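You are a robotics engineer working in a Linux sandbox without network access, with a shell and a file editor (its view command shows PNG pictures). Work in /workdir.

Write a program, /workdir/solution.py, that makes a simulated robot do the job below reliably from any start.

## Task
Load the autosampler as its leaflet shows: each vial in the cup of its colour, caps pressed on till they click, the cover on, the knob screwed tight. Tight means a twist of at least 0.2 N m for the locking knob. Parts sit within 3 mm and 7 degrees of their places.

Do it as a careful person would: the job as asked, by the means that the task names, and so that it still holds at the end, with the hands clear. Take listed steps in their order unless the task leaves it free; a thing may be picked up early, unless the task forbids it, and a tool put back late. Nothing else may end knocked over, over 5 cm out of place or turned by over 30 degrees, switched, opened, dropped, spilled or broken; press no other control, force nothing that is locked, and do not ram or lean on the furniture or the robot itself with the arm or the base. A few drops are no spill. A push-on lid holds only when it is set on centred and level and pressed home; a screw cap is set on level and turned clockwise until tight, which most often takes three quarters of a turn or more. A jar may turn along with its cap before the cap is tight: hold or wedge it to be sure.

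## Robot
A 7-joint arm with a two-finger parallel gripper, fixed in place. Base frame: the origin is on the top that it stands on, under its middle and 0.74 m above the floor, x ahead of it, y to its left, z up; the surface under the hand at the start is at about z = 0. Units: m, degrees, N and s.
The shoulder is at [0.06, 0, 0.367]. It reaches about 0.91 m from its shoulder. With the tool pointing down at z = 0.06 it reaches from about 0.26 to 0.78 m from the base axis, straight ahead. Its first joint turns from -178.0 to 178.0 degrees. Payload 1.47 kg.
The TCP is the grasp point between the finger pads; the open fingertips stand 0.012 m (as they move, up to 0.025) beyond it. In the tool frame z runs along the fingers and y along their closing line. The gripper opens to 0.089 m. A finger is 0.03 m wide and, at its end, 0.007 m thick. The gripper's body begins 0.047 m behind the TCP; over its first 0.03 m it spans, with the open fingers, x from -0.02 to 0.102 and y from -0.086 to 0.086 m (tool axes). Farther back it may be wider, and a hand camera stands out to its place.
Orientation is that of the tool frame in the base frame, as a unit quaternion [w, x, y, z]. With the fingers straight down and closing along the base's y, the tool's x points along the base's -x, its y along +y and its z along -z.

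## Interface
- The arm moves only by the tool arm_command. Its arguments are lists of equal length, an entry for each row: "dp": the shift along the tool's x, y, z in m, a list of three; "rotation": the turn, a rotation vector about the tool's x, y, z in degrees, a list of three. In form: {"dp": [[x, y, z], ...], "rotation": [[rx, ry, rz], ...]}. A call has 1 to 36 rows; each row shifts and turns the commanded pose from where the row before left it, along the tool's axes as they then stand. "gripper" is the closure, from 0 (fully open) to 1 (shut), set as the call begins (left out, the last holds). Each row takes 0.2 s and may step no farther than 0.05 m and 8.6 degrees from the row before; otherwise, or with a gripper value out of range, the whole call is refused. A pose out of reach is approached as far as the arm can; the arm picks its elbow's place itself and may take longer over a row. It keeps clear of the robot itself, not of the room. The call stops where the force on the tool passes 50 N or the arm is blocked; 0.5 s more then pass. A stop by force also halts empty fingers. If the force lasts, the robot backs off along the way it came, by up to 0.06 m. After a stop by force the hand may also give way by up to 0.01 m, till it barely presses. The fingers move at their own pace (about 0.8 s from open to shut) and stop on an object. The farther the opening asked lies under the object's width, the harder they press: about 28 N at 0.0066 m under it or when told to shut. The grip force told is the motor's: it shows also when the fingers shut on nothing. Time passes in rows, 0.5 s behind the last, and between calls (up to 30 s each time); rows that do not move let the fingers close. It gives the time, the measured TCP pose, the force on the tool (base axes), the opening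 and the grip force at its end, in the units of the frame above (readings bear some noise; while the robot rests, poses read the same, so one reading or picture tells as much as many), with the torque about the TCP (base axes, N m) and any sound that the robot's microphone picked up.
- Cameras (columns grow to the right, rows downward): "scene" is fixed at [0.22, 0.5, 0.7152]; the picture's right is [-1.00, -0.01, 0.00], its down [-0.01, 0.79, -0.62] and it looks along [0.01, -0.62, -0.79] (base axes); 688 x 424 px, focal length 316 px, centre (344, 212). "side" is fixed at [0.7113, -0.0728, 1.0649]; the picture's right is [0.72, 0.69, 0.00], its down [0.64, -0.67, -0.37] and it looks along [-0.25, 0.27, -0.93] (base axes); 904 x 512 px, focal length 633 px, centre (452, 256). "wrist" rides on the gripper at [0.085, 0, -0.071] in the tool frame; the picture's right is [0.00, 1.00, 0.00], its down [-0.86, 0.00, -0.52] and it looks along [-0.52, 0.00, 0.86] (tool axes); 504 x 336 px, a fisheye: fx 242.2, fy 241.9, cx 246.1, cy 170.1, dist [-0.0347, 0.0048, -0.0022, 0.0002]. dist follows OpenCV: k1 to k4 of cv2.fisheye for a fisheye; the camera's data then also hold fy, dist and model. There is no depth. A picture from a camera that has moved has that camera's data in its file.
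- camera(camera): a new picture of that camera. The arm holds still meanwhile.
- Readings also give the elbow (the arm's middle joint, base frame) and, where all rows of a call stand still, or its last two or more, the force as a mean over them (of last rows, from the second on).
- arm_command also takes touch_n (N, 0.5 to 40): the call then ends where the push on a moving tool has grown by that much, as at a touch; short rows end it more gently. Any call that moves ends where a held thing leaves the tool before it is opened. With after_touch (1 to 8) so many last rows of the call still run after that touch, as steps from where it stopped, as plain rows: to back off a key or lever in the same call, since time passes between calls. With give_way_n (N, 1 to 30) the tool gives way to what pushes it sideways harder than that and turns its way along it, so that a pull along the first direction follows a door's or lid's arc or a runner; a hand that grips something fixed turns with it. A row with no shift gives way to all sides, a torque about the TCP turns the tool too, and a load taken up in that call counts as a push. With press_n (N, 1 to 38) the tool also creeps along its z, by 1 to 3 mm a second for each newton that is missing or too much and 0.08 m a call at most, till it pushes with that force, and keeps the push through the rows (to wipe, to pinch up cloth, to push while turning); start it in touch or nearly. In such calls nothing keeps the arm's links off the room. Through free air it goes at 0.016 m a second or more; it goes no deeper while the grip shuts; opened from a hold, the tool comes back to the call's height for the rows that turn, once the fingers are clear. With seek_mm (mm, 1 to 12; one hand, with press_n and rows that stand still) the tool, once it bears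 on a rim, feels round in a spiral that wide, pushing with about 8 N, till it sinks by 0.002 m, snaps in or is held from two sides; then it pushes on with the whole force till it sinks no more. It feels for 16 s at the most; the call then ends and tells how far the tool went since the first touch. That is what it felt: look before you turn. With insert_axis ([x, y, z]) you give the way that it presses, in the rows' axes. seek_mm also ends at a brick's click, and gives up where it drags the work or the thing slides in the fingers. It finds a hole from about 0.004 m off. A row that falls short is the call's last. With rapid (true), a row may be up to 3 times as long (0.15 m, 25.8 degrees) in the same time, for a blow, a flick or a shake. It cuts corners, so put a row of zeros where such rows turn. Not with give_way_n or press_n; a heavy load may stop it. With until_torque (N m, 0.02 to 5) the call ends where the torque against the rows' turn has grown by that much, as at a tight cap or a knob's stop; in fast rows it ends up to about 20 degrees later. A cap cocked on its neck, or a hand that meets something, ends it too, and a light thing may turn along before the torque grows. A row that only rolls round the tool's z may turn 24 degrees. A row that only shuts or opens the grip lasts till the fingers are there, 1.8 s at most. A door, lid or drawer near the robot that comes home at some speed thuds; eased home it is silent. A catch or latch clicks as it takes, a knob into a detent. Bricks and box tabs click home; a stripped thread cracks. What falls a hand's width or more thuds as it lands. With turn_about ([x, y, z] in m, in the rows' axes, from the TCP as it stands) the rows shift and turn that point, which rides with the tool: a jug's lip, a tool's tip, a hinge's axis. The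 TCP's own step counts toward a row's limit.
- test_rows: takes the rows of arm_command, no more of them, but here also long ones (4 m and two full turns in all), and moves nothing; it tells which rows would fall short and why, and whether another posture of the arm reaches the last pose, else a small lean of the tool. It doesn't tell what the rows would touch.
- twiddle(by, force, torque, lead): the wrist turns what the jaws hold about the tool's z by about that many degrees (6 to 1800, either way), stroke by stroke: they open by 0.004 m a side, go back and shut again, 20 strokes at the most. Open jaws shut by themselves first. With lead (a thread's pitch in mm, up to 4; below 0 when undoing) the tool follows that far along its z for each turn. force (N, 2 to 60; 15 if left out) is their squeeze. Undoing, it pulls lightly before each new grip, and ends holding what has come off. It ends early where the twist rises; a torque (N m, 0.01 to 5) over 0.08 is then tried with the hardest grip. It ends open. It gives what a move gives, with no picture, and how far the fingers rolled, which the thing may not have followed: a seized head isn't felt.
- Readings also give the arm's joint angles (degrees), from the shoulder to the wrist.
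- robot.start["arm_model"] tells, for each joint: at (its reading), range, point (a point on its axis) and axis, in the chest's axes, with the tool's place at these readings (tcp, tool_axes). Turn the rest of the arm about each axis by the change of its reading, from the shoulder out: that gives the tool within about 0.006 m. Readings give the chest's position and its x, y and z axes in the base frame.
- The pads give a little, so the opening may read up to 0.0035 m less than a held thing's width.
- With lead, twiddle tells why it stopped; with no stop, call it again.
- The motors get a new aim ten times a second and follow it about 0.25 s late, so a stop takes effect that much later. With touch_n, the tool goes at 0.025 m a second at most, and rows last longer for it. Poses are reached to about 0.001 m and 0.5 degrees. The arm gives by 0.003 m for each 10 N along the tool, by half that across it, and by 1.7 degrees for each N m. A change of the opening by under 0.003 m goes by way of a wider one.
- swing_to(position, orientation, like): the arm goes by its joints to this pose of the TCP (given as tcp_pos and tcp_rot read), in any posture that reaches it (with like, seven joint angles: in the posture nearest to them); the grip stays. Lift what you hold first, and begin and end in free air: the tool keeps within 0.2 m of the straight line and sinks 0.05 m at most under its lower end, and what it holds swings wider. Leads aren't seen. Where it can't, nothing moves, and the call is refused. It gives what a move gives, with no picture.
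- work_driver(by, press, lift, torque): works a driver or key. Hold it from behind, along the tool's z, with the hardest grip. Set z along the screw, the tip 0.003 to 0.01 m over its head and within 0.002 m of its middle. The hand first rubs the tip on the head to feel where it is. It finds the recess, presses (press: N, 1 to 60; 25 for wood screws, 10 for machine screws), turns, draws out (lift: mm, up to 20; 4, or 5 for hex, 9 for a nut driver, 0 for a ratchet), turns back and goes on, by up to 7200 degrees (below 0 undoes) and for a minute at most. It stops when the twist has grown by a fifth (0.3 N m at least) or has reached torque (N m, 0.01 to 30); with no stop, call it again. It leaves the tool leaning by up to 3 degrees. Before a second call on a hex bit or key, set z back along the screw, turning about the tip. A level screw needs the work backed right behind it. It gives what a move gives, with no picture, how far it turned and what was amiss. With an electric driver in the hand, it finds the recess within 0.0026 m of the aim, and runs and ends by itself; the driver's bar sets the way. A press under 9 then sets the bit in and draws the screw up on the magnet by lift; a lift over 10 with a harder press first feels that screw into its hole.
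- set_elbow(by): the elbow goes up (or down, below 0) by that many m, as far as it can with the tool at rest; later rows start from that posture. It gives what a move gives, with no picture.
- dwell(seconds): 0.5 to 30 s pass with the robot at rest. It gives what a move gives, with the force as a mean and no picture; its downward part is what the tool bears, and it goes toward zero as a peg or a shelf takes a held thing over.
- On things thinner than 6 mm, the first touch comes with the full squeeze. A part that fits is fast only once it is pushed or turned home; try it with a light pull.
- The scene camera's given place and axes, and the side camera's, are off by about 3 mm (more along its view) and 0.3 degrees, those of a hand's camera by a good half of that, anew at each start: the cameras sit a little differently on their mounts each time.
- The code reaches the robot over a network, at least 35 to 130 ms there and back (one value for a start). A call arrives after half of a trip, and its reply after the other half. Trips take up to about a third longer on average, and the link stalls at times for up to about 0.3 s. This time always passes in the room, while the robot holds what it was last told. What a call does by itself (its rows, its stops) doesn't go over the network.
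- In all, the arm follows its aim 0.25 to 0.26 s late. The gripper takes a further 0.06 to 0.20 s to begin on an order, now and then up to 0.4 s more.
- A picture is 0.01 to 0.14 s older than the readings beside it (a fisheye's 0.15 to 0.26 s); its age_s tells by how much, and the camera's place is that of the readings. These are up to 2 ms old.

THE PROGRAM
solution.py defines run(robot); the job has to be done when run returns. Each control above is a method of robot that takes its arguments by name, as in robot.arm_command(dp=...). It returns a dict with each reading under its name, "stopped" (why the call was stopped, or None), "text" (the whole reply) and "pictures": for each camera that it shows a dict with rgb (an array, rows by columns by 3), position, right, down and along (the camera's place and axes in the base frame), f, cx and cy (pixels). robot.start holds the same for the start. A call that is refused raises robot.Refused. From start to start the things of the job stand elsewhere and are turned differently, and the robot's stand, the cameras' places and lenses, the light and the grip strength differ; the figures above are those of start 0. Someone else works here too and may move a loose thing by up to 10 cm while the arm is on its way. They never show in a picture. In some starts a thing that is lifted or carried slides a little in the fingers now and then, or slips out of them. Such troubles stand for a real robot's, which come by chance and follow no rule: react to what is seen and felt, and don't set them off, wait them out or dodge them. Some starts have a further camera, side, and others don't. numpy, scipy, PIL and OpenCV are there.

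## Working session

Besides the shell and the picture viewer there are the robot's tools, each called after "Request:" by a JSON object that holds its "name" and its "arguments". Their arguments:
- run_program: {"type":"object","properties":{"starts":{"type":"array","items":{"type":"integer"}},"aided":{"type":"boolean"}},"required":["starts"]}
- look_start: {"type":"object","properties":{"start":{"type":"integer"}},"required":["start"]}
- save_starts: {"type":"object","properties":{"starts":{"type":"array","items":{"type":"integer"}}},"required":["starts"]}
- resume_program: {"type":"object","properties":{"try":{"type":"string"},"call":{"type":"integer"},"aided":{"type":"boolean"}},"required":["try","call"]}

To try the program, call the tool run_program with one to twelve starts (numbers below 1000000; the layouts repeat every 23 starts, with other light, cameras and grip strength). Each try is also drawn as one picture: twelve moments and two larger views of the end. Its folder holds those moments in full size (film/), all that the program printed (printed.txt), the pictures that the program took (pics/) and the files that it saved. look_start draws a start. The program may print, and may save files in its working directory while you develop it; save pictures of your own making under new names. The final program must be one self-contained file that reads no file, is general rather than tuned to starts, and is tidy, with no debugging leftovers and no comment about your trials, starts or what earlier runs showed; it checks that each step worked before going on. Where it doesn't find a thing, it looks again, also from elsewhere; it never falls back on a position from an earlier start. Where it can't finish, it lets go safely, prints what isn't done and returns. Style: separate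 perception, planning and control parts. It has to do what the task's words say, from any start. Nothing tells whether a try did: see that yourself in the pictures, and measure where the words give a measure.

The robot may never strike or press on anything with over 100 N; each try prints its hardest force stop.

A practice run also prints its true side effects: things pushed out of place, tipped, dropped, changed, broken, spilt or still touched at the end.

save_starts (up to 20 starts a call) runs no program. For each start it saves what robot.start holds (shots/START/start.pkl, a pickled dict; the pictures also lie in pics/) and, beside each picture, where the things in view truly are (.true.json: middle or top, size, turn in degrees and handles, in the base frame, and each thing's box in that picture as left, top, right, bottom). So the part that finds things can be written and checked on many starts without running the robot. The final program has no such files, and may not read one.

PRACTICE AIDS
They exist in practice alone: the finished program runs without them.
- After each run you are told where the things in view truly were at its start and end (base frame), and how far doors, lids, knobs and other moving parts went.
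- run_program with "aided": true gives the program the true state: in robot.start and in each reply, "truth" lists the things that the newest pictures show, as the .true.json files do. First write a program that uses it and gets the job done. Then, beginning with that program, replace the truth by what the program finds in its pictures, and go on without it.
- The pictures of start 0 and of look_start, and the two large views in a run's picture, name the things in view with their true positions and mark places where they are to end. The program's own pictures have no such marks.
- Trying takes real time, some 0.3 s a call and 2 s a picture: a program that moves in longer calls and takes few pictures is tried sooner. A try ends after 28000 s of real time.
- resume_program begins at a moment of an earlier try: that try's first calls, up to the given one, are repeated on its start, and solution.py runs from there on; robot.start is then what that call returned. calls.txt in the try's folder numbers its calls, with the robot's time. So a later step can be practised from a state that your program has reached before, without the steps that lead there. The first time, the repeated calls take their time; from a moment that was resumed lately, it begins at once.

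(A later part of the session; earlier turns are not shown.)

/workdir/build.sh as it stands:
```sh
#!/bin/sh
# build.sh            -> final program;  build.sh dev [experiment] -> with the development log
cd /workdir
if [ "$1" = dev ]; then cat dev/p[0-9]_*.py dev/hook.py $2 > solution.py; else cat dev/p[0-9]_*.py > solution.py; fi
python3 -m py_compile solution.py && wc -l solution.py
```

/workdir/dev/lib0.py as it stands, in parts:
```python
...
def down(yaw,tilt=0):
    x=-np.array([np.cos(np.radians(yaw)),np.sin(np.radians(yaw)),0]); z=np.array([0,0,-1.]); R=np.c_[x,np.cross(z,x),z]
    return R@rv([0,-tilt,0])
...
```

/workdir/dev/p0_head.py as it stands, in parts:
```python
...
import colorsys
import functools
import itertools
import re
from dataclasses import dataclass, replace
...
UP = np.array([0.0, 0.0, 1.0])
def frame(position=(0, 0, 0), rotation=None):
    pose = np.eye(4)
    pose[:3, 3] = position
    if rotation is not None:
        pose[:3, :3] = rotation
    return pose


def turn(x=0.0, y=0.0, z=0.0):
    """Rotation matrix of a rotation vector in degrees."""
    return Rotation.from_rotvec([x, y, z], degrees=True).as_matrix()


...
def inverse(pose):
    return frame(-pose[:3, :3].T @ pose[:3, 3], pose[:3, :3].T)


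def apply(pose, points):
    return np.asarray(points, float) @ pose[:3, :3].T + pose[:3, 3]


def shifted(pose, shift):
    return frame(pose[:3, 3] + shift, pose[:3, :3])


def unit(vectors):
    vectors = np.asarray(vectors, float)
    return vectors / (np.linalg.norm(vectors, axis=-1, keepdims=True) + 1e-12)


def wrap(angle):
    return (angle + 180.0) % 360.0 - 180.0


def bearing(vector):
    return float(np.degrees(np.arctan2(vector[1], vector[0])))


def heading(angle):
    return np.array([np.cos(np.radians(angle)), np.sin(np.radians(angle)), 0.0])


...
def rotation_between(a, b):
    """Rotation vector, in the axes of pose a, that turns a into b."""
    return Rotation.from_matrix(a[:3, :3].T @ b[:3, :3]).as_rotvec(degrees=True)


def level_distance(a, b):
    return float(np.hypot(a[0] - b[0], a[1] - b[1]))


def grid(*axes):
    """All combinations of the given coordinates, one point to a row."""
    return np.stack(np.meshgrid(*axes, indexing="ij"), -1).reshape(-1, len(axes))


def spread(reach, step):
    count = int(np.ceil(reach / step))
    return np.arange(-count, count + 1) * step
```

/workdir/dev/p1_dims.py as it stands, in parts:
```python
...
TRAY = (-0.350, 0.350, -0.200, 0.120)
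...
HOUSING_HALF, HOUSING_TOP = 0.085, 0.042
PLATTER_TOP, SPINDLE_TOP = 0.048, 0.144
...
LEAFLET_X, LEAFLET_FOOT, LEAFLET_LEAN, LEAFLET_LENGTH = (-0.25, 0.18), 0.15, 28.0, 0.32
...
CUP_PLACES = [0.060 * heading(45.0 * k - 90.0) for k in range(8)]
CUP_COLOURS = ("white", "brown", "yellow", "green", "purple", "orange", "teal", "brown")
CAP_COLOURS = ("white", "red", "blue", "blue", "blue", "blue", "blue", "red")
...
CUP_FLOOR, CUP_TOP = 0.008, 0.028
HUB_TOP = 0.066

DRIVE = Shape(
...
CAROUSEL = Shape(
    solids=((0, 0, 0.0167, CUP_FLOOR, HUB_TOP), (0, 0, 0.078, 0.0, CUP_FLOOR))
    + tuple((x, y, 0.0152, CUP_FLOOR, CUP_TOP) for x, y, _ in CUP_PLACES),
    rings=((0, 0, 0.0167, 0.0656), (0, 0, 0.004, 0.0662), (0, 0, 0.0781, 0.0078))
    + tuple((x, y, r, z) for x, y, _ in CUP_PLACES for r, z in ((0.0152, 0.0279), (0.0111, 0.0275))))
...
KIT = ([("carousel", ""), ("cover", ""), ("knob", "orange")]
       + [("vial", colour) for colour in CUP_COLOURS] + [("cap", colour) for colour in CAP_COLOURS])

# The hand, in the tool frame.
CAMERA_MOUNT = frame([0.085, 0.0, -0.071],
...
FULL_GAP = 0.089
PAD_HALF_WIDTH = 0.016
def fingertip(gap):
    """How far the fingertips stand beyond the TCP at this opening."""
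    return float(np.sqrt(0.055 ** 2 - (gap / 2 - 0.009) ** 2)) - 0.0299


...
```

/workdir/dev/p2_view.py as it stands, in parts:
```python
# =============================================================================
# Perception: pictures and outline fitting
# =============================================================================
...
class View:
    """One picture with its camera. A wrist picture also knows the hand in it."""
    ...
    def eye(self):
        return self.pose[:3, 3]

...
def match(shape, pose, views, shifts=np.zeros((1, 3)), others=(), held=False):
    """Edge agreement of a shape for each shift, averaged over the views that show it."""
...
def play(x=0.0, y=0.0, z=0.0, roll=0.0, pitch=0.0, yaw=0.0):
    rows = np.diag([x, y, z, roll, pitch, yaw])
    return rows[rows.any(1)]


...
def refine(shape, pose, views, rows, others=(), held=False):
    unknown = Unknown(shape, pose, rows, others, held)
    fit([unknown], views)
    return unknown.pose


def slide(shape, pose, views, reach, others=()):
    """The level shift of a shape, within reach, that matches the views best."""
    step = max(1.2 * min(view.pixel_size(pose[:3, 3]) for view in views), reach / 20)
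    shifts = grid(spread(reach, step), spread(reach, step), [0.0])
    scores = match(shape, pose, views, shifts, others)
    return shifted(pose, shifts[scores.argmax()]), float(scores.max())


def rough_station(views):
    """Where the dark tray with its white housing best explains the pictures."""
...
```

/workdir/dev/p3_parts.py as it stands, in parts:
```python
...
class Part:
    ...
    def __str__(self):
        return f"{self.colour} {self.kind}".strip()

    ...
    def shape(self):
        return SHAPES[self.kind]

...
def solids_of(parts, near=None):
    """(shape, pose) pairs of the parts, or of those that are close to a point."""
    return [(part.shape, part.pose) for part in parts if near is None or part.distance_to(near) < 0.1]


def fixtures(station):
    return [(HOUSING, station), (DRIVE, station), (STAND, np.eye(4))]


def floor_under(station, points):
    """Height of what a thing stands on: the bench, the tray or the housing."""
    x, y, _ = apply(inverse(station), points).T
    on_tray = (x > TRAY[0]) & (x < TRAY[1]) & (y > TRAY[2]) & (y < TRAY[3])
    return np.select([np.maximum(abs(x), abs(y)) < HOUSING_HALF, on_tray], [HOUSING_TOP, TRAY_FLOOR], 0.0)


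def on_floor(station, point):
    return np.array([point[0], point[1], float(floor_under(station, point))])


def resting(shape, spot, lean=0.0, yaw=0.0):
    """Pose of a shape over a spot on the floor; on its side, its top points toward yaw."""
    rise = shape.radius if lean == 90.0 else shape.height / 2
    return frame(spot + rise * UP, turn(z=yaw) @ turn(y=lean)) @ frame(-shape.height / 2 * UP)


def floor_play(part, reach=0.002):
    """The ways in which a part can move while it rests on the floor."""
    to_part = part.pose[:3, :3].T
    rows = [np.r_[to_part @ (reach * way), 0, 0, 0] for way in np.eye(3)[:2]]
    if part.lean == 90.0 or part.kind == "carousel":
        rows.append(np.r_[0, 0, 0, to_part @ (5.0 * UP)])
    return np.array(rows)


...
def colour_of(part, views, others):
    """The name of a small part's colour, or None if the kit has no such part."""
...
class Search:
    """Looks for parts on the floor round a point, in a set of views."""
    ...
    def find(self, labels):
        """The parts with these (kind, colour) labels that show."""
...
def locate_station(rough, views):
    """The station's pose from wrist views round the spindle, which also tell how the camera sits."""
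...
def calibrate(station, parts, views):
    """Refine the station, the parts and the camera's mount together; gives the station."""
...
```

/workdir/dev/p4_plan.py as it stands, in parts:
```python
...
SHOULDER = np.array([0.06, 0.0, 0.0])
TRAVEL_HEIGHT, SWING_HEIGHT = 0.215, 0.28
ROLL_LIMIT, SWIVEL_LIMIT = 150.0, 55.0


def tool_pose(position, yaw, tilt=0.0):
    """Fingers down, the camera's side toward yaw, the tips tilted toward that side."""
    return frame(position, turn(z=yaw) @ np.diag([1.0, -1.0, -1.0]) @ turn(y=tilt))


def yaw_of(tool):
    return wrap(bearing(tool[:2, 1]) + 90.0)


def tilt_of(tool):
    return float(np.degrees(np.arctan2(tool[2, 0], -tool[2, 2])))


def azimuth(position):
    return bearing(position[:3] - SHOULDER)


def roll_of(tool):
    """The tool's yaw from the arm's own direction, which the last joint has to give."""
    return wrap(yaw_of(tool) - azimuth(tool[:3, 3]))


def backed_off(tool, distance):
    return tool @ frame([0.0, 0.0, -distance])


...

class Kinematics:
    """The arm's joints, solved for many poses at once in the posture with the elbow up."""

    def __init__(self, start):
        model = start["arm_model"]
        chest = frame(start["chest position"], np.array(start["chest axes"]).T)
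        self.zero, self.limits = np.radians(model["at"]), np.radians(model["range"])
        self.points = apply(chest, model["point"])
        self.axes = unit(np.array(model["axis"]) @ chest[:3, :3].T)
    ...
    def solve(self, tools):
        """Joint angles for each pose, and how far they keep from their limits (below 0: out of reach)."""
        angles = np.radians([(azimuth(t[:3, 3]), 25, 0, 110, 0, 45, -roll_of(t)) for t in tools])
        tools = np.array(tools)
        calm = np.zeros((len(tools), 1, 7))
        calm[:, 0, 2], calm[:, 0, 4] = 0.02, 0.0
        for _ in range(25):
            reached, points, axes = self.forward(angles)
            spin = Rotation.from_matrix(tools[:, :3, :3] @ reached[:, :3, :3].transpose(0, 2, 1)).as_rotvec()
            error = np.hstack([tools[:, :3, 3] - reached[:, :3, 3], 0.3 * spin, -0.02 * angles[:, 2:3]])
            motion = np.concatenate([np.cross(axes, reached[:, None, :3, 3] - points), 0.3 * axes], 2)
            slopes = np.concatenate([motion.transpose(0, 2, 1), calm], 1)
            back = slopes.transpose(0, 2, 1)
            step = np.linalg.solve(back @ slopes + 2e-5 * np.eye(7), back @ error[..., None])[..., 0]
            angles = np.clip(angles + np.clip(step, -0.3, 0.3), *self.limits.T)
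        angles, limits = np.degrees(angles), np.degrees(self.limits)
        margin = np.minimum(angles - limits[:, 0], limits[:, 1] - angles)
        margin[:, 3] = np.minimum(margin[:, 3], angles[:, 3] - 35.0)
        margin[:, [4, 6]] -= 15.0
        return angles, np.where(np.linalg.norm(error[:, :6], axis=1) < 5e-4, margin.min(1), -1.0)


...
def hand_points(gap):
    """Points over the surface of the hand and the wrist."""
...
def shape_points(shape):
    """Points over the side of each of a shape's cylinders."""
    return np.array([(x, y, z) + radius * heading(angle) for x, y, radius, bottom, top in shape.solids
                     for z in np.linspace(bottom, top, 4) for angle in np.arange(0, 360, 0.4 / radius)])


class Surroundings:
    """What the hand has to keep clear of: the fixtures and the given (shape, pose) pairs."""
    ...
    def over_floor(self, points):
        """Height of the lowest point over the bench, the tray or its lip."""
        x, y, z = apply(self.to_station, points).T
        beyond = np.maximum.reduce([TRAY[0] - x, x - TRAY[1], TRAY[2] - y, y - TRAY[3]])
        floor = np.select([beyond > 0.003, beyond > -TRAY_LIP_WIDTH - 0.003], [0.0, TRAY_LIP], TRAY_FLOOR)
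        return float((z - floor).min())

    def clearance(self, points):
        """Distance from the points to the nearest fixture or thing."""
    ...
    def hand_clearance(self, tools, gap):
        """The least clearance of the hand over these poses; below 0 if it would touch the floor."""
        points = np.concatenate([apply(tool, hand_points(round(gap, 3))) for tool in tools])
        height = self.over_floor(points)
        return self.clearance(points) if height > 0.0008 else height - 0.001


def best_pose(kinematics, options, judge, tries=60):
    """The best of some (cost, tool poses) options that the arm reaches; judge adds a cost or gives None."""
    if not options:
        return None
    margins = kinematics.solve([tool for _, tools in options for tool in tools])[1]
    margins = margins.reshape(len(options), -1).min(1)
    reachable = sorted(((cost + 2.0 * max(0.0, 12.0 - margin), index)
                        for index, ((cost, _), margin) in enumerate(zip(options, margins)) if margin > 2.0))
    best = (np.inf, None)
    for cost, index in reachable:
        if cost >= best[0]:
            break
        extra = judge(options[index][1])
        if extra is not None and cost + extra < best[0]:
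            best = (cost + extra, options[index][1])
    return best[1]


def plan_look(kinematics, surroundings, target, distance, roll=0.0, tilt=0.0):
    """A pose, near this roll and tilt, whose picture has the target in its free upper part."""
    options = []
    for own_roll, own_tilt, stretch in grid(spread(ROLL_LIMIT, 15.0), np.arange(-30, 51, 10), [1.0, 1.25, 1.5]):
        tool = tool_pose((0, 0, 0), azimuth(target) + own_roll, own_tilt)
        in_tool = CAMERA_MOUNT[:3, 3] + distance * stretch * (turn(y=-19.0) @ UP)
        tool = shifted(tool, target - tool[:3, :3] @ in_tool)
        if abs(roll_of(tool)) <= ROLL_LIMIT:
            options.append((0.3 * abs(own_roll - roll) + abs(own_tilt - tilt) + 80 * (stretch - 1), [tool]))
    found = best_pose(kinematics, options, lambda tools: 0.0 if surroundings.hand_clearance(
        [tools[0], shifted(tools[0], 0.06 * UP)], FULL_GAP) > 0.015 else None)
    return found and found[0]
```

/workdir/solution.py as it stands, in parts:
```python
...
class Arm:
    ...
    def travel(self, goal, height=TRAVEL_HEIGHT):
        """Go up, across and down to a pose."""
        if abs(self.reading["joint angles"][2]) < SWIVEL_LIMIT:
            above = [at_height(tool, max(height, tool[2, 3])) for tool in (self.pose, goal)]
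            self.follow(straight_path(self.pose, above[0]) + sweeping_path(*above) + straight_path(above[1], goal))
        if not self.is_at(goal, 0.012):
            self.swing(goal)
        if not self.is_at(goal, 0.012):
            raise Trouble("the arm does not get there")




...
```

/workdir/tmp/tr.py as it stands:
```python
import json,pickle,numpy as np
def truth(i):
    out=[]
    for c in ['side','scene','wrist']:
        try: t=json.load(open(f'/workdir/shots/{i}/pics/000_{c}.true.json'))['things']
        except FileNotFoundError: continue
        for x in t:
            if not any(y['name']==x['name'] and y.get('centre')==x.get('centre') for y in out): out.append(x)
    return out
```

```bash
cd /workdir; python3 - <<'E'
s=open('dev/p1_dims.py').read()
s=s.replace('''# The hand, in''','''# Heights over the bench of each part's foot: where it meets its counterpart, and when it is home.
ENTRY = {"carousel": SPINDLE_TOP, "vial": 0.076, "cap": 0.108, "cover": SPINDLE_TOP, "knob": SPINDLE_TOP}
HOME = {"carousel": PLATTER_TOP, "vial": 0.056, "cap": 0.100, "cover": 0.114, "knob": 0.132}
KNOB_PITCH = 0.00125

# Where each part is gripped: its width there, and the fingertips' height over its foot.
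GRIP_WIDTH = {"carousel": 0.0336, "vial": 0.0223, "cap": 0.0235, "cover": 0.0405, "knob": 0.0294}
GRIP_HEIGHT = {"carousel": 0.0335, "vial": 0.025, "cap": 0.002, "cover": 0.007, "knob": 0.004}

# The hand, in''')
s=s.replace("HUB_TOP = 0.066\n","HUB_TOP = 0.066\n")
open('dev/p1_dims.py','w').write(s)

s=open('dev/p3_parts.py').read()
s+='''def confirm(part, views, others, reach=0.005):
    """The part, fitted anew, if the views show it near where it was; else None."""
    pose = slide(part.shape, part.pose, views, reach, others)[0]
    pose = refine(part.shape, pose, views, floor_play(part), others)
    seen = replace(part, pose=pose, score=float(match(part.shape, pose, views, others=others)[0]))
    if seen.score > 0.22 and (not part.colour or colour_of(seen, views, others) == part.colour):
        return seen
    return None


def measure_held(part, held, view, others):
    """The pose in the tool frame of a held part that may have slid between the pads, and its match."""
    tool = view.tool
    shifts = grid(spread(0.006, 0.0006), [0.0], spread(0.012, 0.0006))
    doubt = 4.0 * np.linalg.norm(shifts, axis=1)
    best = (-np.inf, held)
    for pitch in spread(24.0, 4.0):
        turned = frame(rotation=turn(y=pitch)) @ held
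        scores = match(part.shape, tool @ turned, [view], shifts @ tool[:3, :3].T, others, True)
        scores -= doubt + 0.003 * abs(pitch)
        if scores.max() > best[0]:
            best = (scores.max(), shifted(turned, shifts[scores.argmax()]))
    to_part = best[1][:3, :3].T
    rows = [np.r_[to_part @ shift, 0, 0, 0] for shift in np.diag([0.001, 0.0003, 0.001])]
    rows.append(np.r_[0, 0, 0, to_part @ (0.0, 1.5, 0.0)])
    if part.kind == "carousel":
        rows.append(np.r_[0, 0, 0, 2.0 * UP])
    pose = refine(part.shape, tool @ best[1], [view], np.array(rows), others, True)
    return inverse(tool) @ pose, float(match(part.shape, pose, [view], others=others, held=True)[0])


'''
open('dev/p3_parts.py','w').write(s)

s=open('dev/p4_plan.py').read()
s=s.replace('''TRAVEL_HEIGHT, SWING_HEIGHT = 0.215, 0.28
ROLL_LIMIT, SWIVEL_LIMIT = 150.0, 55.0
''','''ROLL_LIMIT = 150.0
HOVER = 0.07
''')
a=s.index("def backed_off"); b=s.index("class Kinematics")
s=s[:a]+'''def raised(tool, rise):
    return shifted(tool, rise * UP)


def at_height(tool, height):
    return raised(tool, height - tool[2, 3])


def paced(poses, first=0.004, last=0.004, longest=0.035):
    """Rows along a line of poses: short near its ends, where the arm has to be exact, and long between."""
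    steps = [(b[:3, 3] - a[:3, 3], rotation_between(a, b)) for a, b in zip(poses, poses[1:])]
    lengths = np.array([max(np.linalg.norm(shift), 0.005 * np.linalg.norm(spin), 1e-9) for shift, spin in steps])
    marks, stops = np.r_[0.0, np.cumsum(lengths)], [0.0]
    while stops[-1] < marks[-1]:
        stops.append(stops[-1] + min(first + 0.3 * stops[-1], last + 0.25 * (marks[-1] - stops[-1]), longest))
    path = []
    for stop in np.array(stops[1:]) * marks[-1] / stops[-1]:
        k = min(np.searchsorted(marks, stop) - 1, len(steps) - 1)
        shift, spin = (part * (stop - marks[k]) / lengths[k] for part in steps[k])
        path.append(frame(poses[k][:3, 3] + shift, poses[k][:3, :3] @ turn(*spin)))
    return path


def sweep(start, goal, height, slope):
    """Poses round the arm's first axis that climb to a height, rolling the way that the last joint allows."""
    ends = np.array([(level_distance(tool[:3, 3], SHOULDER), azimuth(tool[:3, 3]), tool[2, 3],
                      roll_of(tool), tilt_of(tool)) for tool in (start, goal)])
    change = ends[1] - ends[0]
    length = np.hypot(change[0], np.radians(change[1]) * ends[:, 0].mean())
    count = int(np.ceil(max(length / 0.025, np.hypot(change[1] + change[3], change[4]) / 15.0, 2.0)))
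    shares = np.arange(1, count) / count
    stops = ends[0] + shares[:, None] * change
    ramps = np.minimum(ends[0, 2] + slope * length * shares, ends[1, 2] + slope * length * (1 - shares))
    stops[:, 2] = np.maximum(stops[:, 2], np.minimum(ramps, height))
    return [start] + [tool_pose(SHOULDER + radius * heading(way) + z * UP, way + roll, tilt)
                      for radius, way, z, roll, tilt in stops] + [goal]


'''+s[b:]
s=s.replace('''        calm = np.zeros((len(tools), 1, 7))
        calm[:, 0, 2], calm[:, 0, 4] = 0.02, 0.0
''','''        calm = np.tile(0.02 * np.eye(1, 7, 2), (len(tools), 1, 1))
''')
s=s.replace("def best_pose(kinematics, options, judge, tries=60):","def best_pose(kinematics, options, judge):")
s=s.replace('''    """The best of some (cost, tool poses) options that the arm reaches; judge adds a cost or gives None."""
    if not options:
        return None
    margins = kinematics.solve([tool for _, tools in options for tool in tools])[1]
    margins = margins.reshape(len(options), -1).min(1)
    reachable = sorted(((cost + 2.0 * max(0.0, 12.0 - margin), index)
                        for index, ((cost, _), margin) in enumerate(zip(options, margins)) if margin > 2.0))
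    best = (np.inf, None)
    for cost, index in reachable:
        if cost >= best[0]:
            break
        extra = judge(options[index][1])
        if extra is not None and cost + extra < best[0]:
            best = (cost + extra, options[index][1])
    return best[1]
''','''    """The best of some (cost, tool poses) options that the arm reaches, or None. The judge adds a cost."""
    options = [(cost + sum(0.04 * abs(roll_of(tool)) for tool in tools), tools) for cost, tools in options
               if all(abs(roll_of(tool)) <= ROLL_LIMIT for tool in tools)]
    options.sort(key=lambda option: option[0])
    best = (np.inf, None)
    for first in range(0, len(options), 50):
        batch = [option for option in options[first:first + 50] if option[0] < best[0]]
        if not batch:
            break
        margins = kinematics.solve([tool for _, tools in batch for tool in tools])[1]
        for (cost, tools), margin in zip(batch, margins.reshape(len(batch), -1).min(1)):
            cost += 2.0 * max(0.0, 12.0 - margin)
            if margin > 2.0 and cost < best[0]:
                best = min(best, (cost + judge(tools), tools), key=lambda option: option[0])
    return best[1]


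def crowding(clearance, least=0.002, ample=0.007):
    """The cost of a narrow clearance."""
    return np.inf if clearance < least else 60.0 * max(0.0, ample - clearance) / (ample - least)
''')
a=s.index("        if abs(roll_of(tool)) <= ROLL_LIMIT:\n")
s=s[:a]+'''        options.append((0.3 * abs(own_roll - roll) + abs(own_tilt - tilt) + 80 * (stretch - 1), [tool]))
    found = best_pose(kinematics, options, lambda tools: crowding(
        surroundings.hand_clearance([tools[0], raised(tools[0], 0.06)], FULL_GAP), 0.015, 0.022))
    return found and found[0]


def plan_travel(kinematics, surroundings, start, goal, body):
    """Rows up, across and down that keep the body's points clear, as low as may be; None if there are none."""
    def slack(tools):
        points = np.concatenate([apply(tool, body) for tool in tools])
        return min(surroundings.over_floor(points) - 0.06, surroundings.clearance(points), 0.022)

    ends = [max((raised(tool, rise) for rise in np.arange(0.0, 0.2, 0.015)), key=lambda end: round(slack([end]), 3))
            for tool in (start, goal)]
    for height, slope in itertools.product((0.0, 0.18, 0.23, 0.29, 0.36), (1.0, 5.0)):
        across = sweep(*ends, height, slope)
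        if slack(across) > slack(ends) - 0.004 and kinematics.solve(across[2:-1] + across[-1:])[1].min() > -0.5:
            return (paced([start, ends[0]], last=0.012) + paced(across, 0.012, 0.008)
                    + paced([ends[1], goal], first=0.008))
    return None


def grasp_pose(part, yaw, tilt):
    """The tool pose that closes on a part, with the fingertips' lowest corner at the grip's height."""
    side, width = np.sign(tilt), GRIP_WIDTH[part.kind]
    inset = PAD_HALF_WIDTH - 0.009 * min(abs(tilt) / 25.0, 1.0)
    rise = part.shape.radius if part.lean == 90.0 else part.shape.height / 2
    height = GRIP_HEIGHT[part.kind] if part.lean == 0.0 else GRIP_HEIGHT["cap"]
    low = part.middle + (height - rise) * UP - side * inset * np.cos(np.radians(tilt)) * heading(yaw)
    return tool_pose(low, yaw, tilt) @ frame([side * PAD_HALF_WIDTH, 0.0, -fingertip(width)])


def widest_gap(surroundings, tool, part):
    """The opening, of a roomy and a narrow one, that keeps the fingers clearest, and its clearance."""
    line = [raised(tool, rise) for rise in (0.0, 0.015, 0.035, HOVER)]
    gaps = GRIP_WIDTH[part.kind] + np.array([0.017, 0.010])
    clearances = [surroundings.hand_clearance(line, gap) for gap in gaps]
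    return gaps[np.argmax(clearances)], max(clearances)


def plan_grasp(kinematics, surroundings, part, ways, seat=None):
    """The best grasp of some (yaw, tilt) ways. With a seat, the same grasp has to reach that as well."""
    options = []
    for yaw, tilt in ways:
        tool = grasp_pose(part, yaw, tilt)
        tools = [tool, raised(tool, HOVER)]
        if seat is not None:
            tools.append(seat @ inverse(part.pose) @ tool)
            tools.append(raised(tools[-1], ENTRY[part.kind] - HOME[part.kind] + 0.03))
        options.append((1.5 * abs(tilt) + 70.0 * (tilt != 0.0), tools))

    def judge(tools):
        cost = crowding(widest_gap(surroundings, tools[0], part)[1])
        return cost + (crowding(surroundings.hand_clearance(tools[2:], 0.05), 0.003) if tools[2:] else 0.0)

    found = best_pose(kinematics, options, judge)
    return found and found[0]


def plan_release(kinematics, surroundings, part, held, places, rise):
    """The tool pose that best brings a held part to one of some (cost, pose) places from above."""
    options = [(cost, [place @ inverse(held), raised(place @ inverse(held), rise)]) for cost, place in places]
    found = best_pose(kinematics, options, lambda tools: crowding(
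        surroundings.hand_clearance(tools, GRIP_WIDTH[part.kind] + 0.010)))
    return found and found[0]


def free_spots(station, parts, part, count=5):
    """Level spots within easy reach where there is room to set a part down, the handiest first."""
    local = grid(np.arange(-0.42, 0.43, 0.02), np.arange(-0.34, 0.11, 0.02), [0.0])
    x, y, _ = local.T
    from_lip = abs(np.maximum.reduce([TRAY[0] - x, x - TRAY[1], TRAY[2] - y, y - TRAY[3]]))
    spots = apply(station, local)
    spots[:, 2] = floor_under(station, spots)
    room = np.min([np.maximum(abs(x), abs(y)) - HOUSING_HALF - 0.02, LEAFLET_FOOT - 0.03 - y]
                  + [np.linalg.norm((spots - other.middle)[:, :2], axis=1) - other.shape.radius for other in parts], 0)
    room, reach = room - part.shape.radius, np.linalg.norm((spots - SHOULDER)[:, :2], axis=1)
    cost = (np.linalg.norm(spots - part.middle, axis=1) + 4.0 * np.maximum(0.06 - room, 0.0)
            + 4.0 * np.maximum(abs(reach - 0.47) - 0.13, 0.0))
    cost[(from_lip < part.shape.radius + 0.025) | (room < 0.015)] = np.inf
    chosen = []
    while len(chosen) < count and np.isfinite(cost.min()):
        chosen.append(spots[cost.argmin()])
        cost[np.linalg.norm(spots - chosen[-1], axis=1) < 0.06] = np.inf
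    return chosen


'''
open('dev/p4_plan.py','w').write(s)
E
cat > dev/p5_ctrl.py <<'E'
# =============================================================================
# Control
# =============================================================================

class Trouble(Exception):
    """A step did not go as planned; the job looks again and decides what to do."""


class Arm:
    """Moves the tool to poses in the base frame and takes pictures.

    Rows count from the commanded pose, round which the measured one scatters,
    so the commanded pose is kept as the aim.
    """

    def __init__(self, robot):
        self.robot = robot
        self.kinematics = Kinematics(robot.start)
        self.mount_error = np.eye(4)
        self.reading_error = np.zeros(3)
        self.reading = robot.start
        self.aim = self.pose
        self.sounds = []

    @property
    def pose(self):
        w, x, y, z = self.reading["tcp_rot"]
        return frame(np.array(self.reading["tcp_pos"]) + self.reading_error,
                     Rotation.from_quat([x, y, z, w]).as_matrix())

    @property
    def gap(self):
        return self.reading["finger_gap"]

    def call(self, name, **arguments):
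        try:
            self.reading = getattr(self.robot, name)(**arguments)
        except self.robot.Refused as refusal:
            raise Trouble(f"the robot refused: {refusal}") from None
        if self.reading.get("heard"):
            self.sounds.append(str(self.reading["heard"]))
        return self.reading

    def look(self):
        view = View(self.call("camera", camera="wrist")["pictures"]["wrist"], self.gap, self.mount_error)
        self.reading_error = view.tool[:3, 3] - self.reading["tcp_pos"]
        return view

    def follow(self, path, rest=2, **options):
        """Run rows through the poses of a path, then rest. Tells why it was stopped, if it was."""
        poses = [self.aim] + path
        rows = [np.r_[(inverse(a) @ b)[:3, 3], rotation_between(a, b)] for a, b in zip(poses, path)]
        rows = np.array(rows + [np.zeros(6)] * rest)
        for first in range(0, len(rows), 36):
            part = rows[first:first + 36]
            self.call("arm_command", dp=part[:, :3].tolist(), rotation=part[:, 3:].tolist(), **options)
            if self.reading["stopped"]:
                break
        stopped, self.aim = self.reading["stopped"], poses[-1]
        if stopped and "row's line" in self.reading["text"]:
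            way = unit(poses[-1][:3, 3] - poses[0][:3, 3])
            self.aim = shifted(self.aim, way * (way @ (self.pose - self.aim)[:3, 3]))
        elif stopped or "press_n" in options or not self.is_at(self.aim, 0.005):
            self.aim = self.pose
        elif path:
            self.aim = shifted(self.aim, 0.25 * (self.pose - self.aim)[:3, 3])
        return stopped

    def is_at(self, goal, tolerance):
        return (np.linalg.norm(self.pose[:3, 3] - goal[:3, 3]) < tolerance
                and np.linalg.norm(rotation_between(self.pose, goal)) < 500 * tolerance)

    def move(self, goal):
        return self.follow(paced([self.aim, goal]))

    def lower(self, goal, force, last=0.002):
        """Move gently to a goal; tells whether a touch came first."""
        return bool(self.follow(paced([self.aim, goal], 0.003, last, 0.005), touch_n=force))

    def press(self, force, rows=4, **options):
        return self.follow([], rest=rows, press_n=force, **options)

    def set_gap(self, gap):
        self.follow([], rest=1, gripper=float(np.clip(1.0 - gap / FULL_GAP, 0.0, 1.0)))

    def swing(self, goal):
        """Go up, by the joints to above the goal in the posture with the elbow up, and down."""
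        self.move(at_height(self.aim, max(self.aim[2, 3], 0.3)))
        above = at_height(goal, max(goal[2, 3], 0.3))
        x, y, z, w = Rotation.from_matrix(goal[:3, :3]).as_quat().tolist()
        self.call("swing_to", position=(above[:3, 3] - self.reading_error).tolist(), orientation=[w, x, y, z],
                  like=self.kinematics.solve([above])[0][0].tolist())
        self.aim = above if self.is_at(above, 0.003) else self.pose
        self.move(goal)

    def raise_elbow(self):
        """Rolling the tool draws the elbow sideways; bring it back up where the plans expect it."""
        if abs(self.reading["joint angles"][2]) > 40.0:
            self.call("set_elbow", by=0.2)

    def twiddle(self, **options):
        self.call("twiddle", **options)
        self.aim = self.pose
        return self.reading["stopped"]


E
cat > dev/p6_job.py <<'E'
# =============================================================================
# The job
# =============================================================================

SPINDLE_LOOKS = ((0.30, 0, 0), (0.21, -130, 10), (0.21, -45, -15), (0.21, 45, 15), (0.21, 130, -10))
BENCH_LOOKS = ((-0.3, 0.0), (-0.27, -0.25), (0.0, -0.25), (0.27, -0.25), (0.36, 0.02))
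EVERY_YAW = np.arange(0.0, 360.0, 7.5)
RIGHTING_TILT = 52.0
KNOB_TORQUE = 0.3


@dataclass(frozen=True)
class Slot:
    """A place in the finished autosampler."""
    kind: str
    colour: str = ""
    cup: int = -1

    def __str__(self):
        return f"{self.colour} {self.kind}".strip() + (f" at cup {self.cup + 1}" if self.cup >= 0 else "")

    @property
    def label(self):
        return self.kind, self.colour


CAROUSEL_SLOT = Slot("carousel")
SLOTS = ([CAROUSEL_SLOT] + [Slot("vial", colour, k) for k, colour in enumerate(CUP_COLOURS)]
         + [Slot("cap", colour, k) for k, colour in enumerate(CAP_COLOURS)] + [Slot("cover"), Slot("knob", "orange")])


class Job:
    """Knows where things are, and takes the steps of the leaflet one by one."""

    def __init__(self, robot):
        self.arm = Arm(robot)
        self.station = rough_station([View(picture, self.arm.gap if name == "wrist" else None)
                                      for name, picture in robot.start["pictures"].items()])
        self.loose, self.fitted = [], {}
        self.carried, self.held = None, None

    # ---- What is where

    def parts(self, without=None):
        return [part for part in self.loose + list(self.fitted.values()) if part is not without]

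    def missing(self):
        known = Counter(part.label for part in self.parts() + [self.carried] if part)
        return list((Counter(KIT) - known).elements())

    def surroundings(self):
        return Surroundings(self.station, solids_of(self.parts()))

    def occluders(self, part):
        return fixtures(self.station) + solids_of(self.parts(part), part.middle)

    def seat(self, slot):
        if slot.cup < 0:
            return raised(self.station, HOME[slot.kind])
        return self.fitted[CAROUSEL_SLOT].pose @ frame(CUP_PLACES[slot.cup] + (HOME[slot.kind] - PLATTER_TOP) * UP)

    # ---- Getting about and looking

    def go(self, goal):
        arm = self.arm
        body = hand_points(round(arm.gap, 3))[::3]
        if self.carried:
            body = np.concatenate([body, apply(self.held, shape_points(self.carried.shape))])
        arm.raise_elbow()
        path = plan_travel(arm.kinematics, self.surroundings(), arm.aim, goal, body)
        if path:
            arm.follow(path)
        self.check_grip()
        if not arm.is_at(goal, 0.008):
            arm.swing(goal)
        if not arm.is_at(goal, 0.008):
            raise Trouble("the arm does not get there")

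    def look_at(self, looks):
        """Wrist pictures for some (target, distance, roll, tilt), as far as the arm gets there."""
        views = []
        for look in looks:
            pose = plan_look(self.arm.kinematics, self.surroundings(), *look)
            if pose is not None:
                with contextlib.suppress(Trouble):
                    self.go(pose)
                    views.append(self.arm.look())
        return views

    def bench_looks(self, roll):
        return [(apply(self.station, (x, y, 0.01)), 0.32, (-1) ** (k + turned) * roll)
                for k, (x, y) in enumerate(BENCH_LOOKS) for turned in (0, 1)]

    def survey(self):
        """Find the station, how the camera sits on its mount, and the parts."""
        arm, spindle = self.arm, apply(self.station, 0.06 * UP)
        arm.swing(plan_look(arm.kinematics, self.surroundings(), spindle, *SPINDLE_LOOKS[0]))
        views = self.look_at((spindle, *look) for look in SPINDLE_LOOKS)
        self.station, score = locate_station(self.station, views)
        if score < 0.4:
            raise Trouble("the drive does not show where it seemed to be")
        arm.mount_error = inverse(views[0].given) @ views[0].pose
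        views += self.look_at(self.bench_looks(60.0))
        self.loose = Search(views, self.station, [], self.station[:3, 3], 0.8).find(KIT)
        self.station = calibrate(self.station, self.loose, views)
        arm.mount_error = inverse(views[0].given) @ views[0].pose

    def search(self, label, near):
        """Look for the missing parts until one with this label is found: close by first, then all over."""
        rounds = [(near, 0.2, [(near, 0.26, roll) for roll in (-50.0, 50.0)])] if near is not None else []
        rounds += [(self.station[:3, 3], 0.8, self.bench_looks(roll)) for roll in (30.0, 110.0)]
        for middle, reach, looks in rounds:
            self.loose += Search(self.look_at(looks), self.station, self.parts(), middle, reach).find(self.missing())
            if any(part.label == label for part in self.loose):
                return
        raise Trouble("it is nowhere to be seen")

    # ---- Picking up and setting down

    def check_grip(self):
        if self.carried and self.arm.gap < GRIP_WIDTH[self.carried.kind] - 0.012:
            self.carried = None
            raise Trouble("it slipped out of the fingers")

    def choose_grasp(self, part, seat):
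        """A grasp, and the lean to set the part down in first (None if it can go straight to its seat)."""
        def plan(yaws, tilts, goal=None):
            return plan_grasp(self.arm.kinematics, self.surroundings(), part, grid(yaws, tilts), goal)

        if part.lean == 90.0:
            toward_foot = bearing(-part.pose[:3, 2])
            tool = plan([toward_foot], [RIGHTING_TILT])
            if tool is not None:
                return tool, 0.0
            return plan([toward_foot, toward_foot + 180.0], spread(30.0, 10.0)), 90.0
        if part.lean == 180.0:
            return plan(EVERY_YAW, [RIGHTING_TILT]), 90.0
        direct = plan(EVERY_YAW, [0.0]) if part.colour else plan(EVERY_YAW, spread(30.0, 7.5), seat)
        if direct is not None:
            return direct, None
        return plan(EVERY_YAW, np.arange(-30.0, 46.0, 7.5)), 0.0

    def hover_over(self, part, seat):
        """Stand open over a part that is seen from there. Gives the grasp and what choose_grasp tells."""
        for _ in range(3):
            tool, lean = self.choose_grasp(part, seat)
            if tool is None:
                raise Trouble("the fingers cannot get at it")
            self.arm.set_gap(widest_gap(self.surroundings(), tool, part)[0])
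            self.go(raised(tool, HOVER))
            seen = confirm(part, [self.arm.look()], self.occluders(part))
            if seen is None:
                self.loose.remove(part)
                raise Trouble("it is no longer there")
            moved, part.pose = level_distance(seen.middle, part.middle), seen.pose
            if moved < 0.003:
                yaw = yaw_of(tool)
                if part.lean == 90.0:
                    yaw += wrap(2.0 * (bearing(part.pose[:3, 2]) - yaw)) / 2.0
                return grasp_pose(part, yaw, round(tilt_of(tool), 3)), lean
        raise Trouble("it does not stay in one place")

    def pick(self, part, tool):
        arm, opening = self.arm, self.arm.gap
        arm.move(raised(tool, HOVER - 0.025))
        arm.lower(tool, 4.0)
        if arm.pose[2, 3] < tool[2, 3] + 0.003:
            arm.set_gap(0.0)
        self.loose.remove(part)
        if abs(arm.gap - GRIP_WIDTH[part.kind]) > 0.003:
            arm.set_gap(opening)
            arm.move(raised(tool, HOVER))
            raise Trouble("the fingers did not close on it")
        view = arm.look()
        held = inverse(view.tool) @ part.pose
        held[1, 3] = 0.0
        part.pose = refine(part.shape, view.tool @ held, [view], floor_play(part, 0.001), self.occluders(part), True)
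        self.carried, self.held = part, inverse(view.tool) @ part.pose
        if part.colour:
            across = self.held[1, :3]
            self.held = self.held @ frame(rotation=turn(z=bearing(across) - 90.0))

    def let_go(self):
        """Open, and rise clear of the part. Gives the part, with the pose it was left in."""
        arm, part = self.arm, self.carried
        part.pose, self.carried = arm.pose @ self.held, None
        arm.set_gap(GRIP_WIDTH[part.kind] + 0.010)
        arm.move(raised(arm.aim, 0.045))
        return part

    def set_down(self, lean):
        """Put the carried part on a free spot, standing or on its side."""
        arm, part, places = self.arm, self.carried, []
        body = hand_points(round(GRIP_WIDTH[part.kind], 3))
        for rank, spot in enumerate(free_spots(self.station, self.parts(), part)):
            for yaw, spin in grid(EVERY_YAW[::2], [0.0, 180.0] if lean else [0.0]):
                place = resting(part.shape, spot, lean, yaw) @ frame(rotation=turn(z=spin))
                drop = max(0.0, spot[2] + 0.0015 - apply(place @ inverse(self.held), body)[:, 2].min())
                if drop < 0.012 and (not lean or abs(wrap(yaw + 180.0 - azimuth(spot))) < 40.0):
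                    places.append((5.0 * rank, raised(place, drop)))
        tool = plan_release(arm.kinematics, self.surroundings(), part, self.held, places, HOVER)
        if tool is None:
            raise Trouble("there is no room to set it down")
        self.go(raised(tool, 0.025))
        arm.lower(raised(tool, -0.002), 2.0)
        self.check_grip()
        self.loose.append(self.let_go())
        part.pose = resting(part.shape, on_floor(self.station, part.middle), lean, bearing(part.pose[:3, 2 if lean else 0]))

    # ---- Fitting

    def line_up(self, slot):
        """Bring the carried part just over its seat. Gives the tool's pose for when it is home."""
        arm, part = self.arm, self.carried
        rise = ENTRY[slot.kind] - HOME[slot.kind] + 0.008
        places = [(0.0, self.seat(slot) @ frame(rotation=turn(z=yaw))) for yaw in (EVERY_YAW if part.colour else [0.0])]
        tool = plan_release(arm.kinematics, self.surroundings(), part, self.held, places, rise)
        if tool is None:
            raise Trouble("the arm cannot bring it to its seat")
        spin = inverse(self.seat(slot)) @ tool @ self.held
        self.go(raised(tool, rise))
        view = arm.look()
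        self.check_grip()
        part.pose = view.tool @ self.held
        held, score = measure_held(part, self.held, view, self.occluders(part))
        note("held", part, self.held, held, score)
        if slot.cup >= 0:
            carousel = self.fitted[CAROUSEL_SLOT]
            others = solids_of(self.parts(carousel) + [part]) + fixtures(self.station)
            before = carousel.pose
            carousel.pose = refine(CAROUSEL, carousel.pose, [view], play(0.0002, 0.0002, yaw=0.7), others)
            note("carousel", carousel, before, carousel.pose, match(CAROUSEL, carousel.pose, [view], others=others)[0])
        tool = self.seat(slot) @ spin @ inverse(self.held)
        arm.move(raised(tool, rise - 0.004))
        return tool

    def slide_home(self, tool, slack):
        """Lower the carried part, feeling for the hole if it lands on the rim. Tells whether it got within slack."""
        arm = self.arm
        arm.lower(raised(tool, -0.003), 3.0)
        if arm.pose[2, 3] > tool[2, 3] + slack:
            arm.press(8.0, rows=3, seek_mm=4.0, insert_axis=(arm.aim[:3, :3].T @ -UP).tolist())
        self.check_grip()
        return arm.pose[2, 3] < tool[2, 3] + slack

    def insert(self, slot):
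        slack = {"cap": 0.0055, "knob": 0.009}.get(slot.kind, 0.0025)
        for _ in range(3):
            if self.slide_home(self.line_up(slot), slack):
                return
            self.arm.move(raised(self.arm.aim, ENTRY[slot.kind] + 0.008 - (self.arm.pose @ self.held)[2, 3]))
        raise Trouble("it does not go in")

    def click_on(self):
        for force in (12.0, 18.0):
            if not any("snap" in sound for sound in self.arm.sounds):
                self.arm.press(force, rows=5)
        note("sounds", self.arm.sounds)

    def tighten(self):
        arm = self.arm
        self.carried = None
        for _ in range(6):
            if arm.twiddle(by=1800, torque=KNOB_TORQUE, lead=1000 * KNOB_PITCH):
                break
            arm.move(at_height(arm.aim, max(arm.aim[2, 3], HOME["knob"] + 0.0315)))
        arm.move(raised(arm.aim, 0.05))

    def fill(self, slot):
        """Fetch a part for a slot and fit it."""
        while not self.carried:
            if not any(part.label == slot.label for part in self.loose):
                self.search(slot.label, self.last_seen)
            part = min((part for part in self.loose if part.label == slot.label),
                       key=lambda part: level_distance(part.middle, self.station[:3, 3]))
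            self.last_seen = part.middle
            tool, lean = self.hover_over(part, self.seat(slot))
            self.pick(part, tool)
            if lean is not None:
                self.set_down(lean)
        self.arm.sounds.clear()
        self.insert(slot)
        if slot.kind == "cap":
            self.click_on()
        if slot.kind == "knob":
            self.tighten()
        else:
            self.let_go()
        part.pose = self.seat(slot)
        self.fitted[slot] = part
        if slot == CAROUSEL_SLOT:
            views = self.look_at((part.middle, *look) for look in SPINDLE_LOOKS[2:4])
            before = part.pose
            part.pose = refine(CAROUSEL, part.pose, views, play(0.0005, 0.0005, yaw=2.0))
            note("carousel", part, before, part.pose, match(CAROUSEL, part.pose, views)[0])

    def work(self):
        self.last_seen = None
        self.survey()
        note("survey", [(str(p), round(p.score, 2)) for p in self.loose], self.missing())
        for slot in SLOTS:
            for _ in range(4):
                try:
                    note("SLOT", str(slot))
                    self.fill(slot)
                    break
                except Trouble as trouble:
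                    print(f"{slot}: {trouble}")
                    note("TROUBLE", trouble)
                    if self.carried:
                        self.set_down(0.0)
            else:
                return
        self.look_at((apply(self.station, 0.1 * UP), 0.2, roll, 0.0) for roll in (-90, 0))


def run(robot):
    Job(robot).work()
E
sed -i 's/^import functools/import contextlib\nimport functools/; s/^import re$/from collections import Counter/' dev/p0_head.py
cat > dev/hook.py <<'E'


# ---- development log
import json as _json, time as _time, pickle as _pickle
np.set_printoptions(precision=4, suppress=True, linewidth=170)
_call, _look = Arm.call, Arm.look
_log = open("log.txt", "a")
_n = [0]
def log(*a):
    print(*a, file=_log, flush=True)
def note(tag, *a):
    if len(a) == 4 and isinstance(a[1], np.ndarray) and a[1].shape == (4, 4):
        log(tag, str(a[0]), 'was', np.round(a[1][:3, 3] * 1e3, 1), 'd', np.round((a[2] - a[1])[:3, 3] * 1e3, 1), 'rot', np.round(a[1][:3, :3] @ rotation_between(a[1], a[2]), 1), 'score %.2f' % a[3])
    else: log(tag, *a)
def _logged_call(self, name, **k):
    r = _call(self, name, **k); _n[0] += 1
    if name == 'camera': return r
    skip = ('text', 'pictures', 'truth', 'tcp_pos', 'tcp_rot', 'ft_force', 'wrist_torque', 'finger_gap', 'grip_force', 'joint angles', 'elbow', 'chest position', 'chest axes', 'clock', 'stopped', 'mean force', "joints allow a turn about the tool's z of")
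    extra = {a: (b[:260] if isinstance(b, str) else b) for a, b in r.items() if a not in skip}
    if r['stopped'] and not any(a.startswith('stopped') for a in extra): extra['stopped'] = r['stopped']
    opts = {a: (np.round(b, 3).tolist() if not isinstance(b, bool) else b) for a, b in k.items() if a not in ('dp', 'rotation', 'position', 'orientation', 'like', 'insert_axis')}
    log('  #%d %.1f %s n%d %s ->' % (_n[0], r['clock'], name[:5], len(k.get('dp', [])), opts or ''), np.round(self.pose[:3, 3] * 1e3, 1), 'r%.0f t%.1f' % (roll_of(self.pose), tilt_of(self.pose)),
        'F', np.round(r.get('mean force', r['ft_force']), 1), 'g%.1f/%.0f' % (r['finger_gap'] * 1e3, r['grip_force']), 'q3=%d' % r['joint angles'][2], extra or '')
    return r
_pics = [0]
def _logged_look(self):
    v = _look(self); _pics[0] += 1; v.number = _pics[0]
    log('  #%d picture %d' % (_n[0], _pics[0]), 'rerr', np.round(self.reading_error * 1e3, 1), 'pose-aim', np.round((self.pose - self.aim)[:3, 3] * 1e3, 1))
    with open('views.jsonl', 'a') as f:
        f.write(_json.dumps(dict(gap=self.gap, mount=self.mount_error.tolist(), clock=self.reading['clock'], call=_n[0], truth=self.reading.get('truth'))) + '\n')
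    return v
Arm.call, Arm.look = _logged_call, _logged_look
E
cat > tmp/lg.sh <<'E'
#!/bin/sh
sed "s/{'stopped in row \([0-9]*\)': .the force on the tool changed by as much.*/TOUCH \1/; s/'stopped in row [0-9]*': .the force on the tool changed by as much.*/TOUCH/; s/; the commanded pose is now the measured one//; s/arm_c //; s/  */ /g" $1/log.txt | cut -c1-${2:-260}
E
cat > tmp/d3.py <<'E'
exec(open('/workdir/dev/devutil.py').read())
import multiprocessing as mp
R=pickle.load(open('tmp/scene.pkl','rb'))
class Rb: pass
def one(i):
    rb=Rb(); rb.start=pickle.load(open(f'shots/{i}/start.pkl','rb'))
    j=Job.__new__(Job); j.arm=Arm(rb); j.station,_,P=R[i]; j.loose=[Part(*p) for p in P]; j.fitted={}; j.carried=None
    out=[]; t=time.time(); cur=None
    for slot in SLOTS:
        part=min((p for p in j.loose if p.label==slot.label),key=lambda p:level_distance(p.middle,j.station[:3,3]))
        tool,lean=j.choose_grasp(part,j.seat(slot))
        r=level_distance(part.middle,SHOULDER)
        if tool is None: out.append(f'NOGRASP {part} r{r:.2f}'); j.loose.remove(part); part.pose=j.seat(slot); j.fitted[slot]=part; continue
        g,c=widest_gap(j.surroundings(),tool,part)
        if cur is not None and plan_travel(j.arm.kinematics,j.surroundings(),cur,raised(tool,HOVER),hand_points(round(g,3))[::3]) is None: out.append(f'NOPATH to {part}')
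        if lean is not None or abs(tilt_of(tool))>1 or c<0.004: out.append(f'{part} r{r:.2f} t{tilt_of(tool):.0f} c{c*1e3:.0f} {lean}')
        j.loose.remove(part); held=inverse(tool)@part.pose
        if lean is not None:
            sp=free_spots(j.station,j.parts(),part)
            if not sp: out.append('NOSPOT')
            part.pose=resting(part.shape,sp[0]); tool=grasp_pose(part,azimuth(sp[0]),0); held=inverse(tool)@part.pose
        rise=ENTRY[slot.kind]-HOME[slot.kind]+0.008
        rel=plan_release(j.arm.kinematics,j.surroundings(),part,held,[(0,j.seat(slot)@frame(rotation=turn(z=y))) for y in (EVERY_YAW if part.colour else [0])],rise)
        if rel is None: out.append(f'NOREL {slot}')
        else:
            body=np.concatenate([hand_points(0.023)[::3],apply(held,shape_points(part.shape))])
            if plan_travel(j.arm.kinematics,j.surroundings(),tool,raised(rel,rise),body) is None: out.append(f'NOPATH with {part}')
            cur=raised(rel,0.045)
        part.pose=j.seat(slot); j.fitted[slot]=part
    print(i,'%.0fs'%(time.time()-t),'R%.2f'%level_distance(j.station[:3,3],SHOULDER),'; '.join(out),flush=True)
ids=[int(a) for a in sys.argv[1:]] or range(23)
with mp.Pool(2) as pool: pool.map(one,ids,1)
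E
OMP_NUM_THREADS=1 python3 tmp/d3.py
```

```text
0 6s R0.51 blue cap r0.82 t38 c8 0.0; red cap r0.82 t38 c8 0.0
1 6s R0.54 carousel r0.72 t7 c9 None; white vial r0.78 t22 c8 0.0; teal vial r0.72 t7 c8 0.0; NOGRASP white cap r0.14; blue cap r0.22 t-7 c8 0.0; red cap r0.21 t-7 c8 0.0
2 5s R0.46 yellow vial r0.73 t7 c8 0.0; blue cap r0.14 t-22 c8 0.0; blue cap r0.18 t-15 c8 0.0; red cap r0.20 t-15 c8 0.0
3 6s R0.55 carousel r0.79 t-30 c9 None; NOPATH with carousel; white vial r0.73 t7 c8 0.0; blue cap r0.24 t-7 c6 0.0; orange knob r0.20 t-15 c8 0.0
4 5s R0.55 carousel r0.74 t7 c9 None; green vial r0.81 t30 c8 0.0; orange vial r0.74 t7 c8 0.0; red cap r0.18 t-15 c8 0.0
5 5s R0.54 red cap r0.79 t22 c8 0.0; blue cap r0.76 t15 c8 0.0; orange knob r0.82 t38 c8 0.0
6 5s R0.53 teal vial r0.81 t30 c8 0.0; brown vial r0.58 t52 c8 0.0; white cap r0.38 t-7 c8 0.0; red cap r0.29 t-7 c8 0.0
7 5s R0.49 red cap r0.21 t-7 c8 0.0; orange knob r0.18 t-15 c8 0.0
8 6s R0.53 white vial r0.80 t30 c8 0.0; white cap r0.21 t-15 c8 0.0; blue cap r0.27 t-22 c8 0.0
9 6s R0.55 carousel r0.74 t7 c9 None; yellow vial r0.83 t38 c8 0.0; brown vial r0.72 t7 c8 0.0; red cap r0.42 t7 c8 0.0; blue cap r0.22 t-7 c8 0.0; red cap r0.20 t-15 c8 0.0
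10 7s R0.54 red cap r0.76 t15 c8 0.0; blue cap r0.74 t15 c8 0.0
11 10s R0.53 red cap r0.34 t-7 c8 0.0; red cap r0.16 t-22 c8 0.0
12 7s R0.45 blue cap r0.21 t-7 c8 0.0; blue cap r0.18 t-15 c8 0.0
13 8s R0.54 carousel r0.73 t7 c9 None; yellow vial r0.81 t30 c8 0.0; teal vial r0.78 t22 c8 0.0; white cap r0.21 t-15 c8 0.0; blue cap r0.25 t-7 c7 0.0
14 7s R0.51 yellow vial r0.20 t-15 c8 0.0; red cap r0.76 t15 c8 0.0; blue cap r0.75 t15 c8 0.0; blue cap r0.76 t15 c8 0.0; red cap r0.82 t38 c8 0.0
15 8s R0.49 orange vial r0.72 t7 c8 0.0; brown vial r0.78 t22 c8 0.0; blue cap r0.19 t-15 c8 0.0; red cap r0.16 t-15 c3 0.0
16 8s R0.54 carousel r0.72 t7 c9 None; brown vial r0.76 t15 c8 0.0; blue cap r0.21 t-7 c8 0.0; red cap r0.15 t-30 c8 0.0; orange knob r0.20 t-15 c8 0.0
17 8s R0.53 white vial r0.79 t22 c8 0.0; teal vial r0.77 t15 c8 0.0; blue cap r0.48 t7 c8 0.0; blue cap r0.22 t-7 c8 0.0; orange knob r0.13 t-30 c8 0.0
18 9s R0.52 orange vial r0.79 t22 c8 0.0; brown vial r0.72 t7 c8 0.0; red cap r0.38 t7 c8 0.0; blue cap r0.19 t-15 c8 0.0
19 6s R0.45 blue cap r0.19 t-15 c8 0.0; red cap r0.15 t-22 c8 0.0
20 6s R0.54 carousel r0.72 t7 c9 None; purple vial r0.73 t7 c8 0.0; blue cap r0.26 t-7 c8 0.0
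21 7s R0.49 yellow vial r0.76 t15 c8 0.0; teal vial r0.79 t22 c8 0.0; blue cap r0.25 t-7 c8 0.0; NOGRASP red cap r0.17; orange knob r0.20 t-15 c8 0.0
22 7s R0.55 carousel r0.73 t7 c9 None; purple vial r0.21 t-7 c8 0.0; orange vial r0.83 t38 c8 0.0; white cap r0.48 t-7 c8 0.0; blue cap r0.51 t0 c2 None; blue cap r0.20 t-15 c8 0.0
```

```bash
cd /workdir; sh build.sh dev
```

```text
1578 solution.py
```

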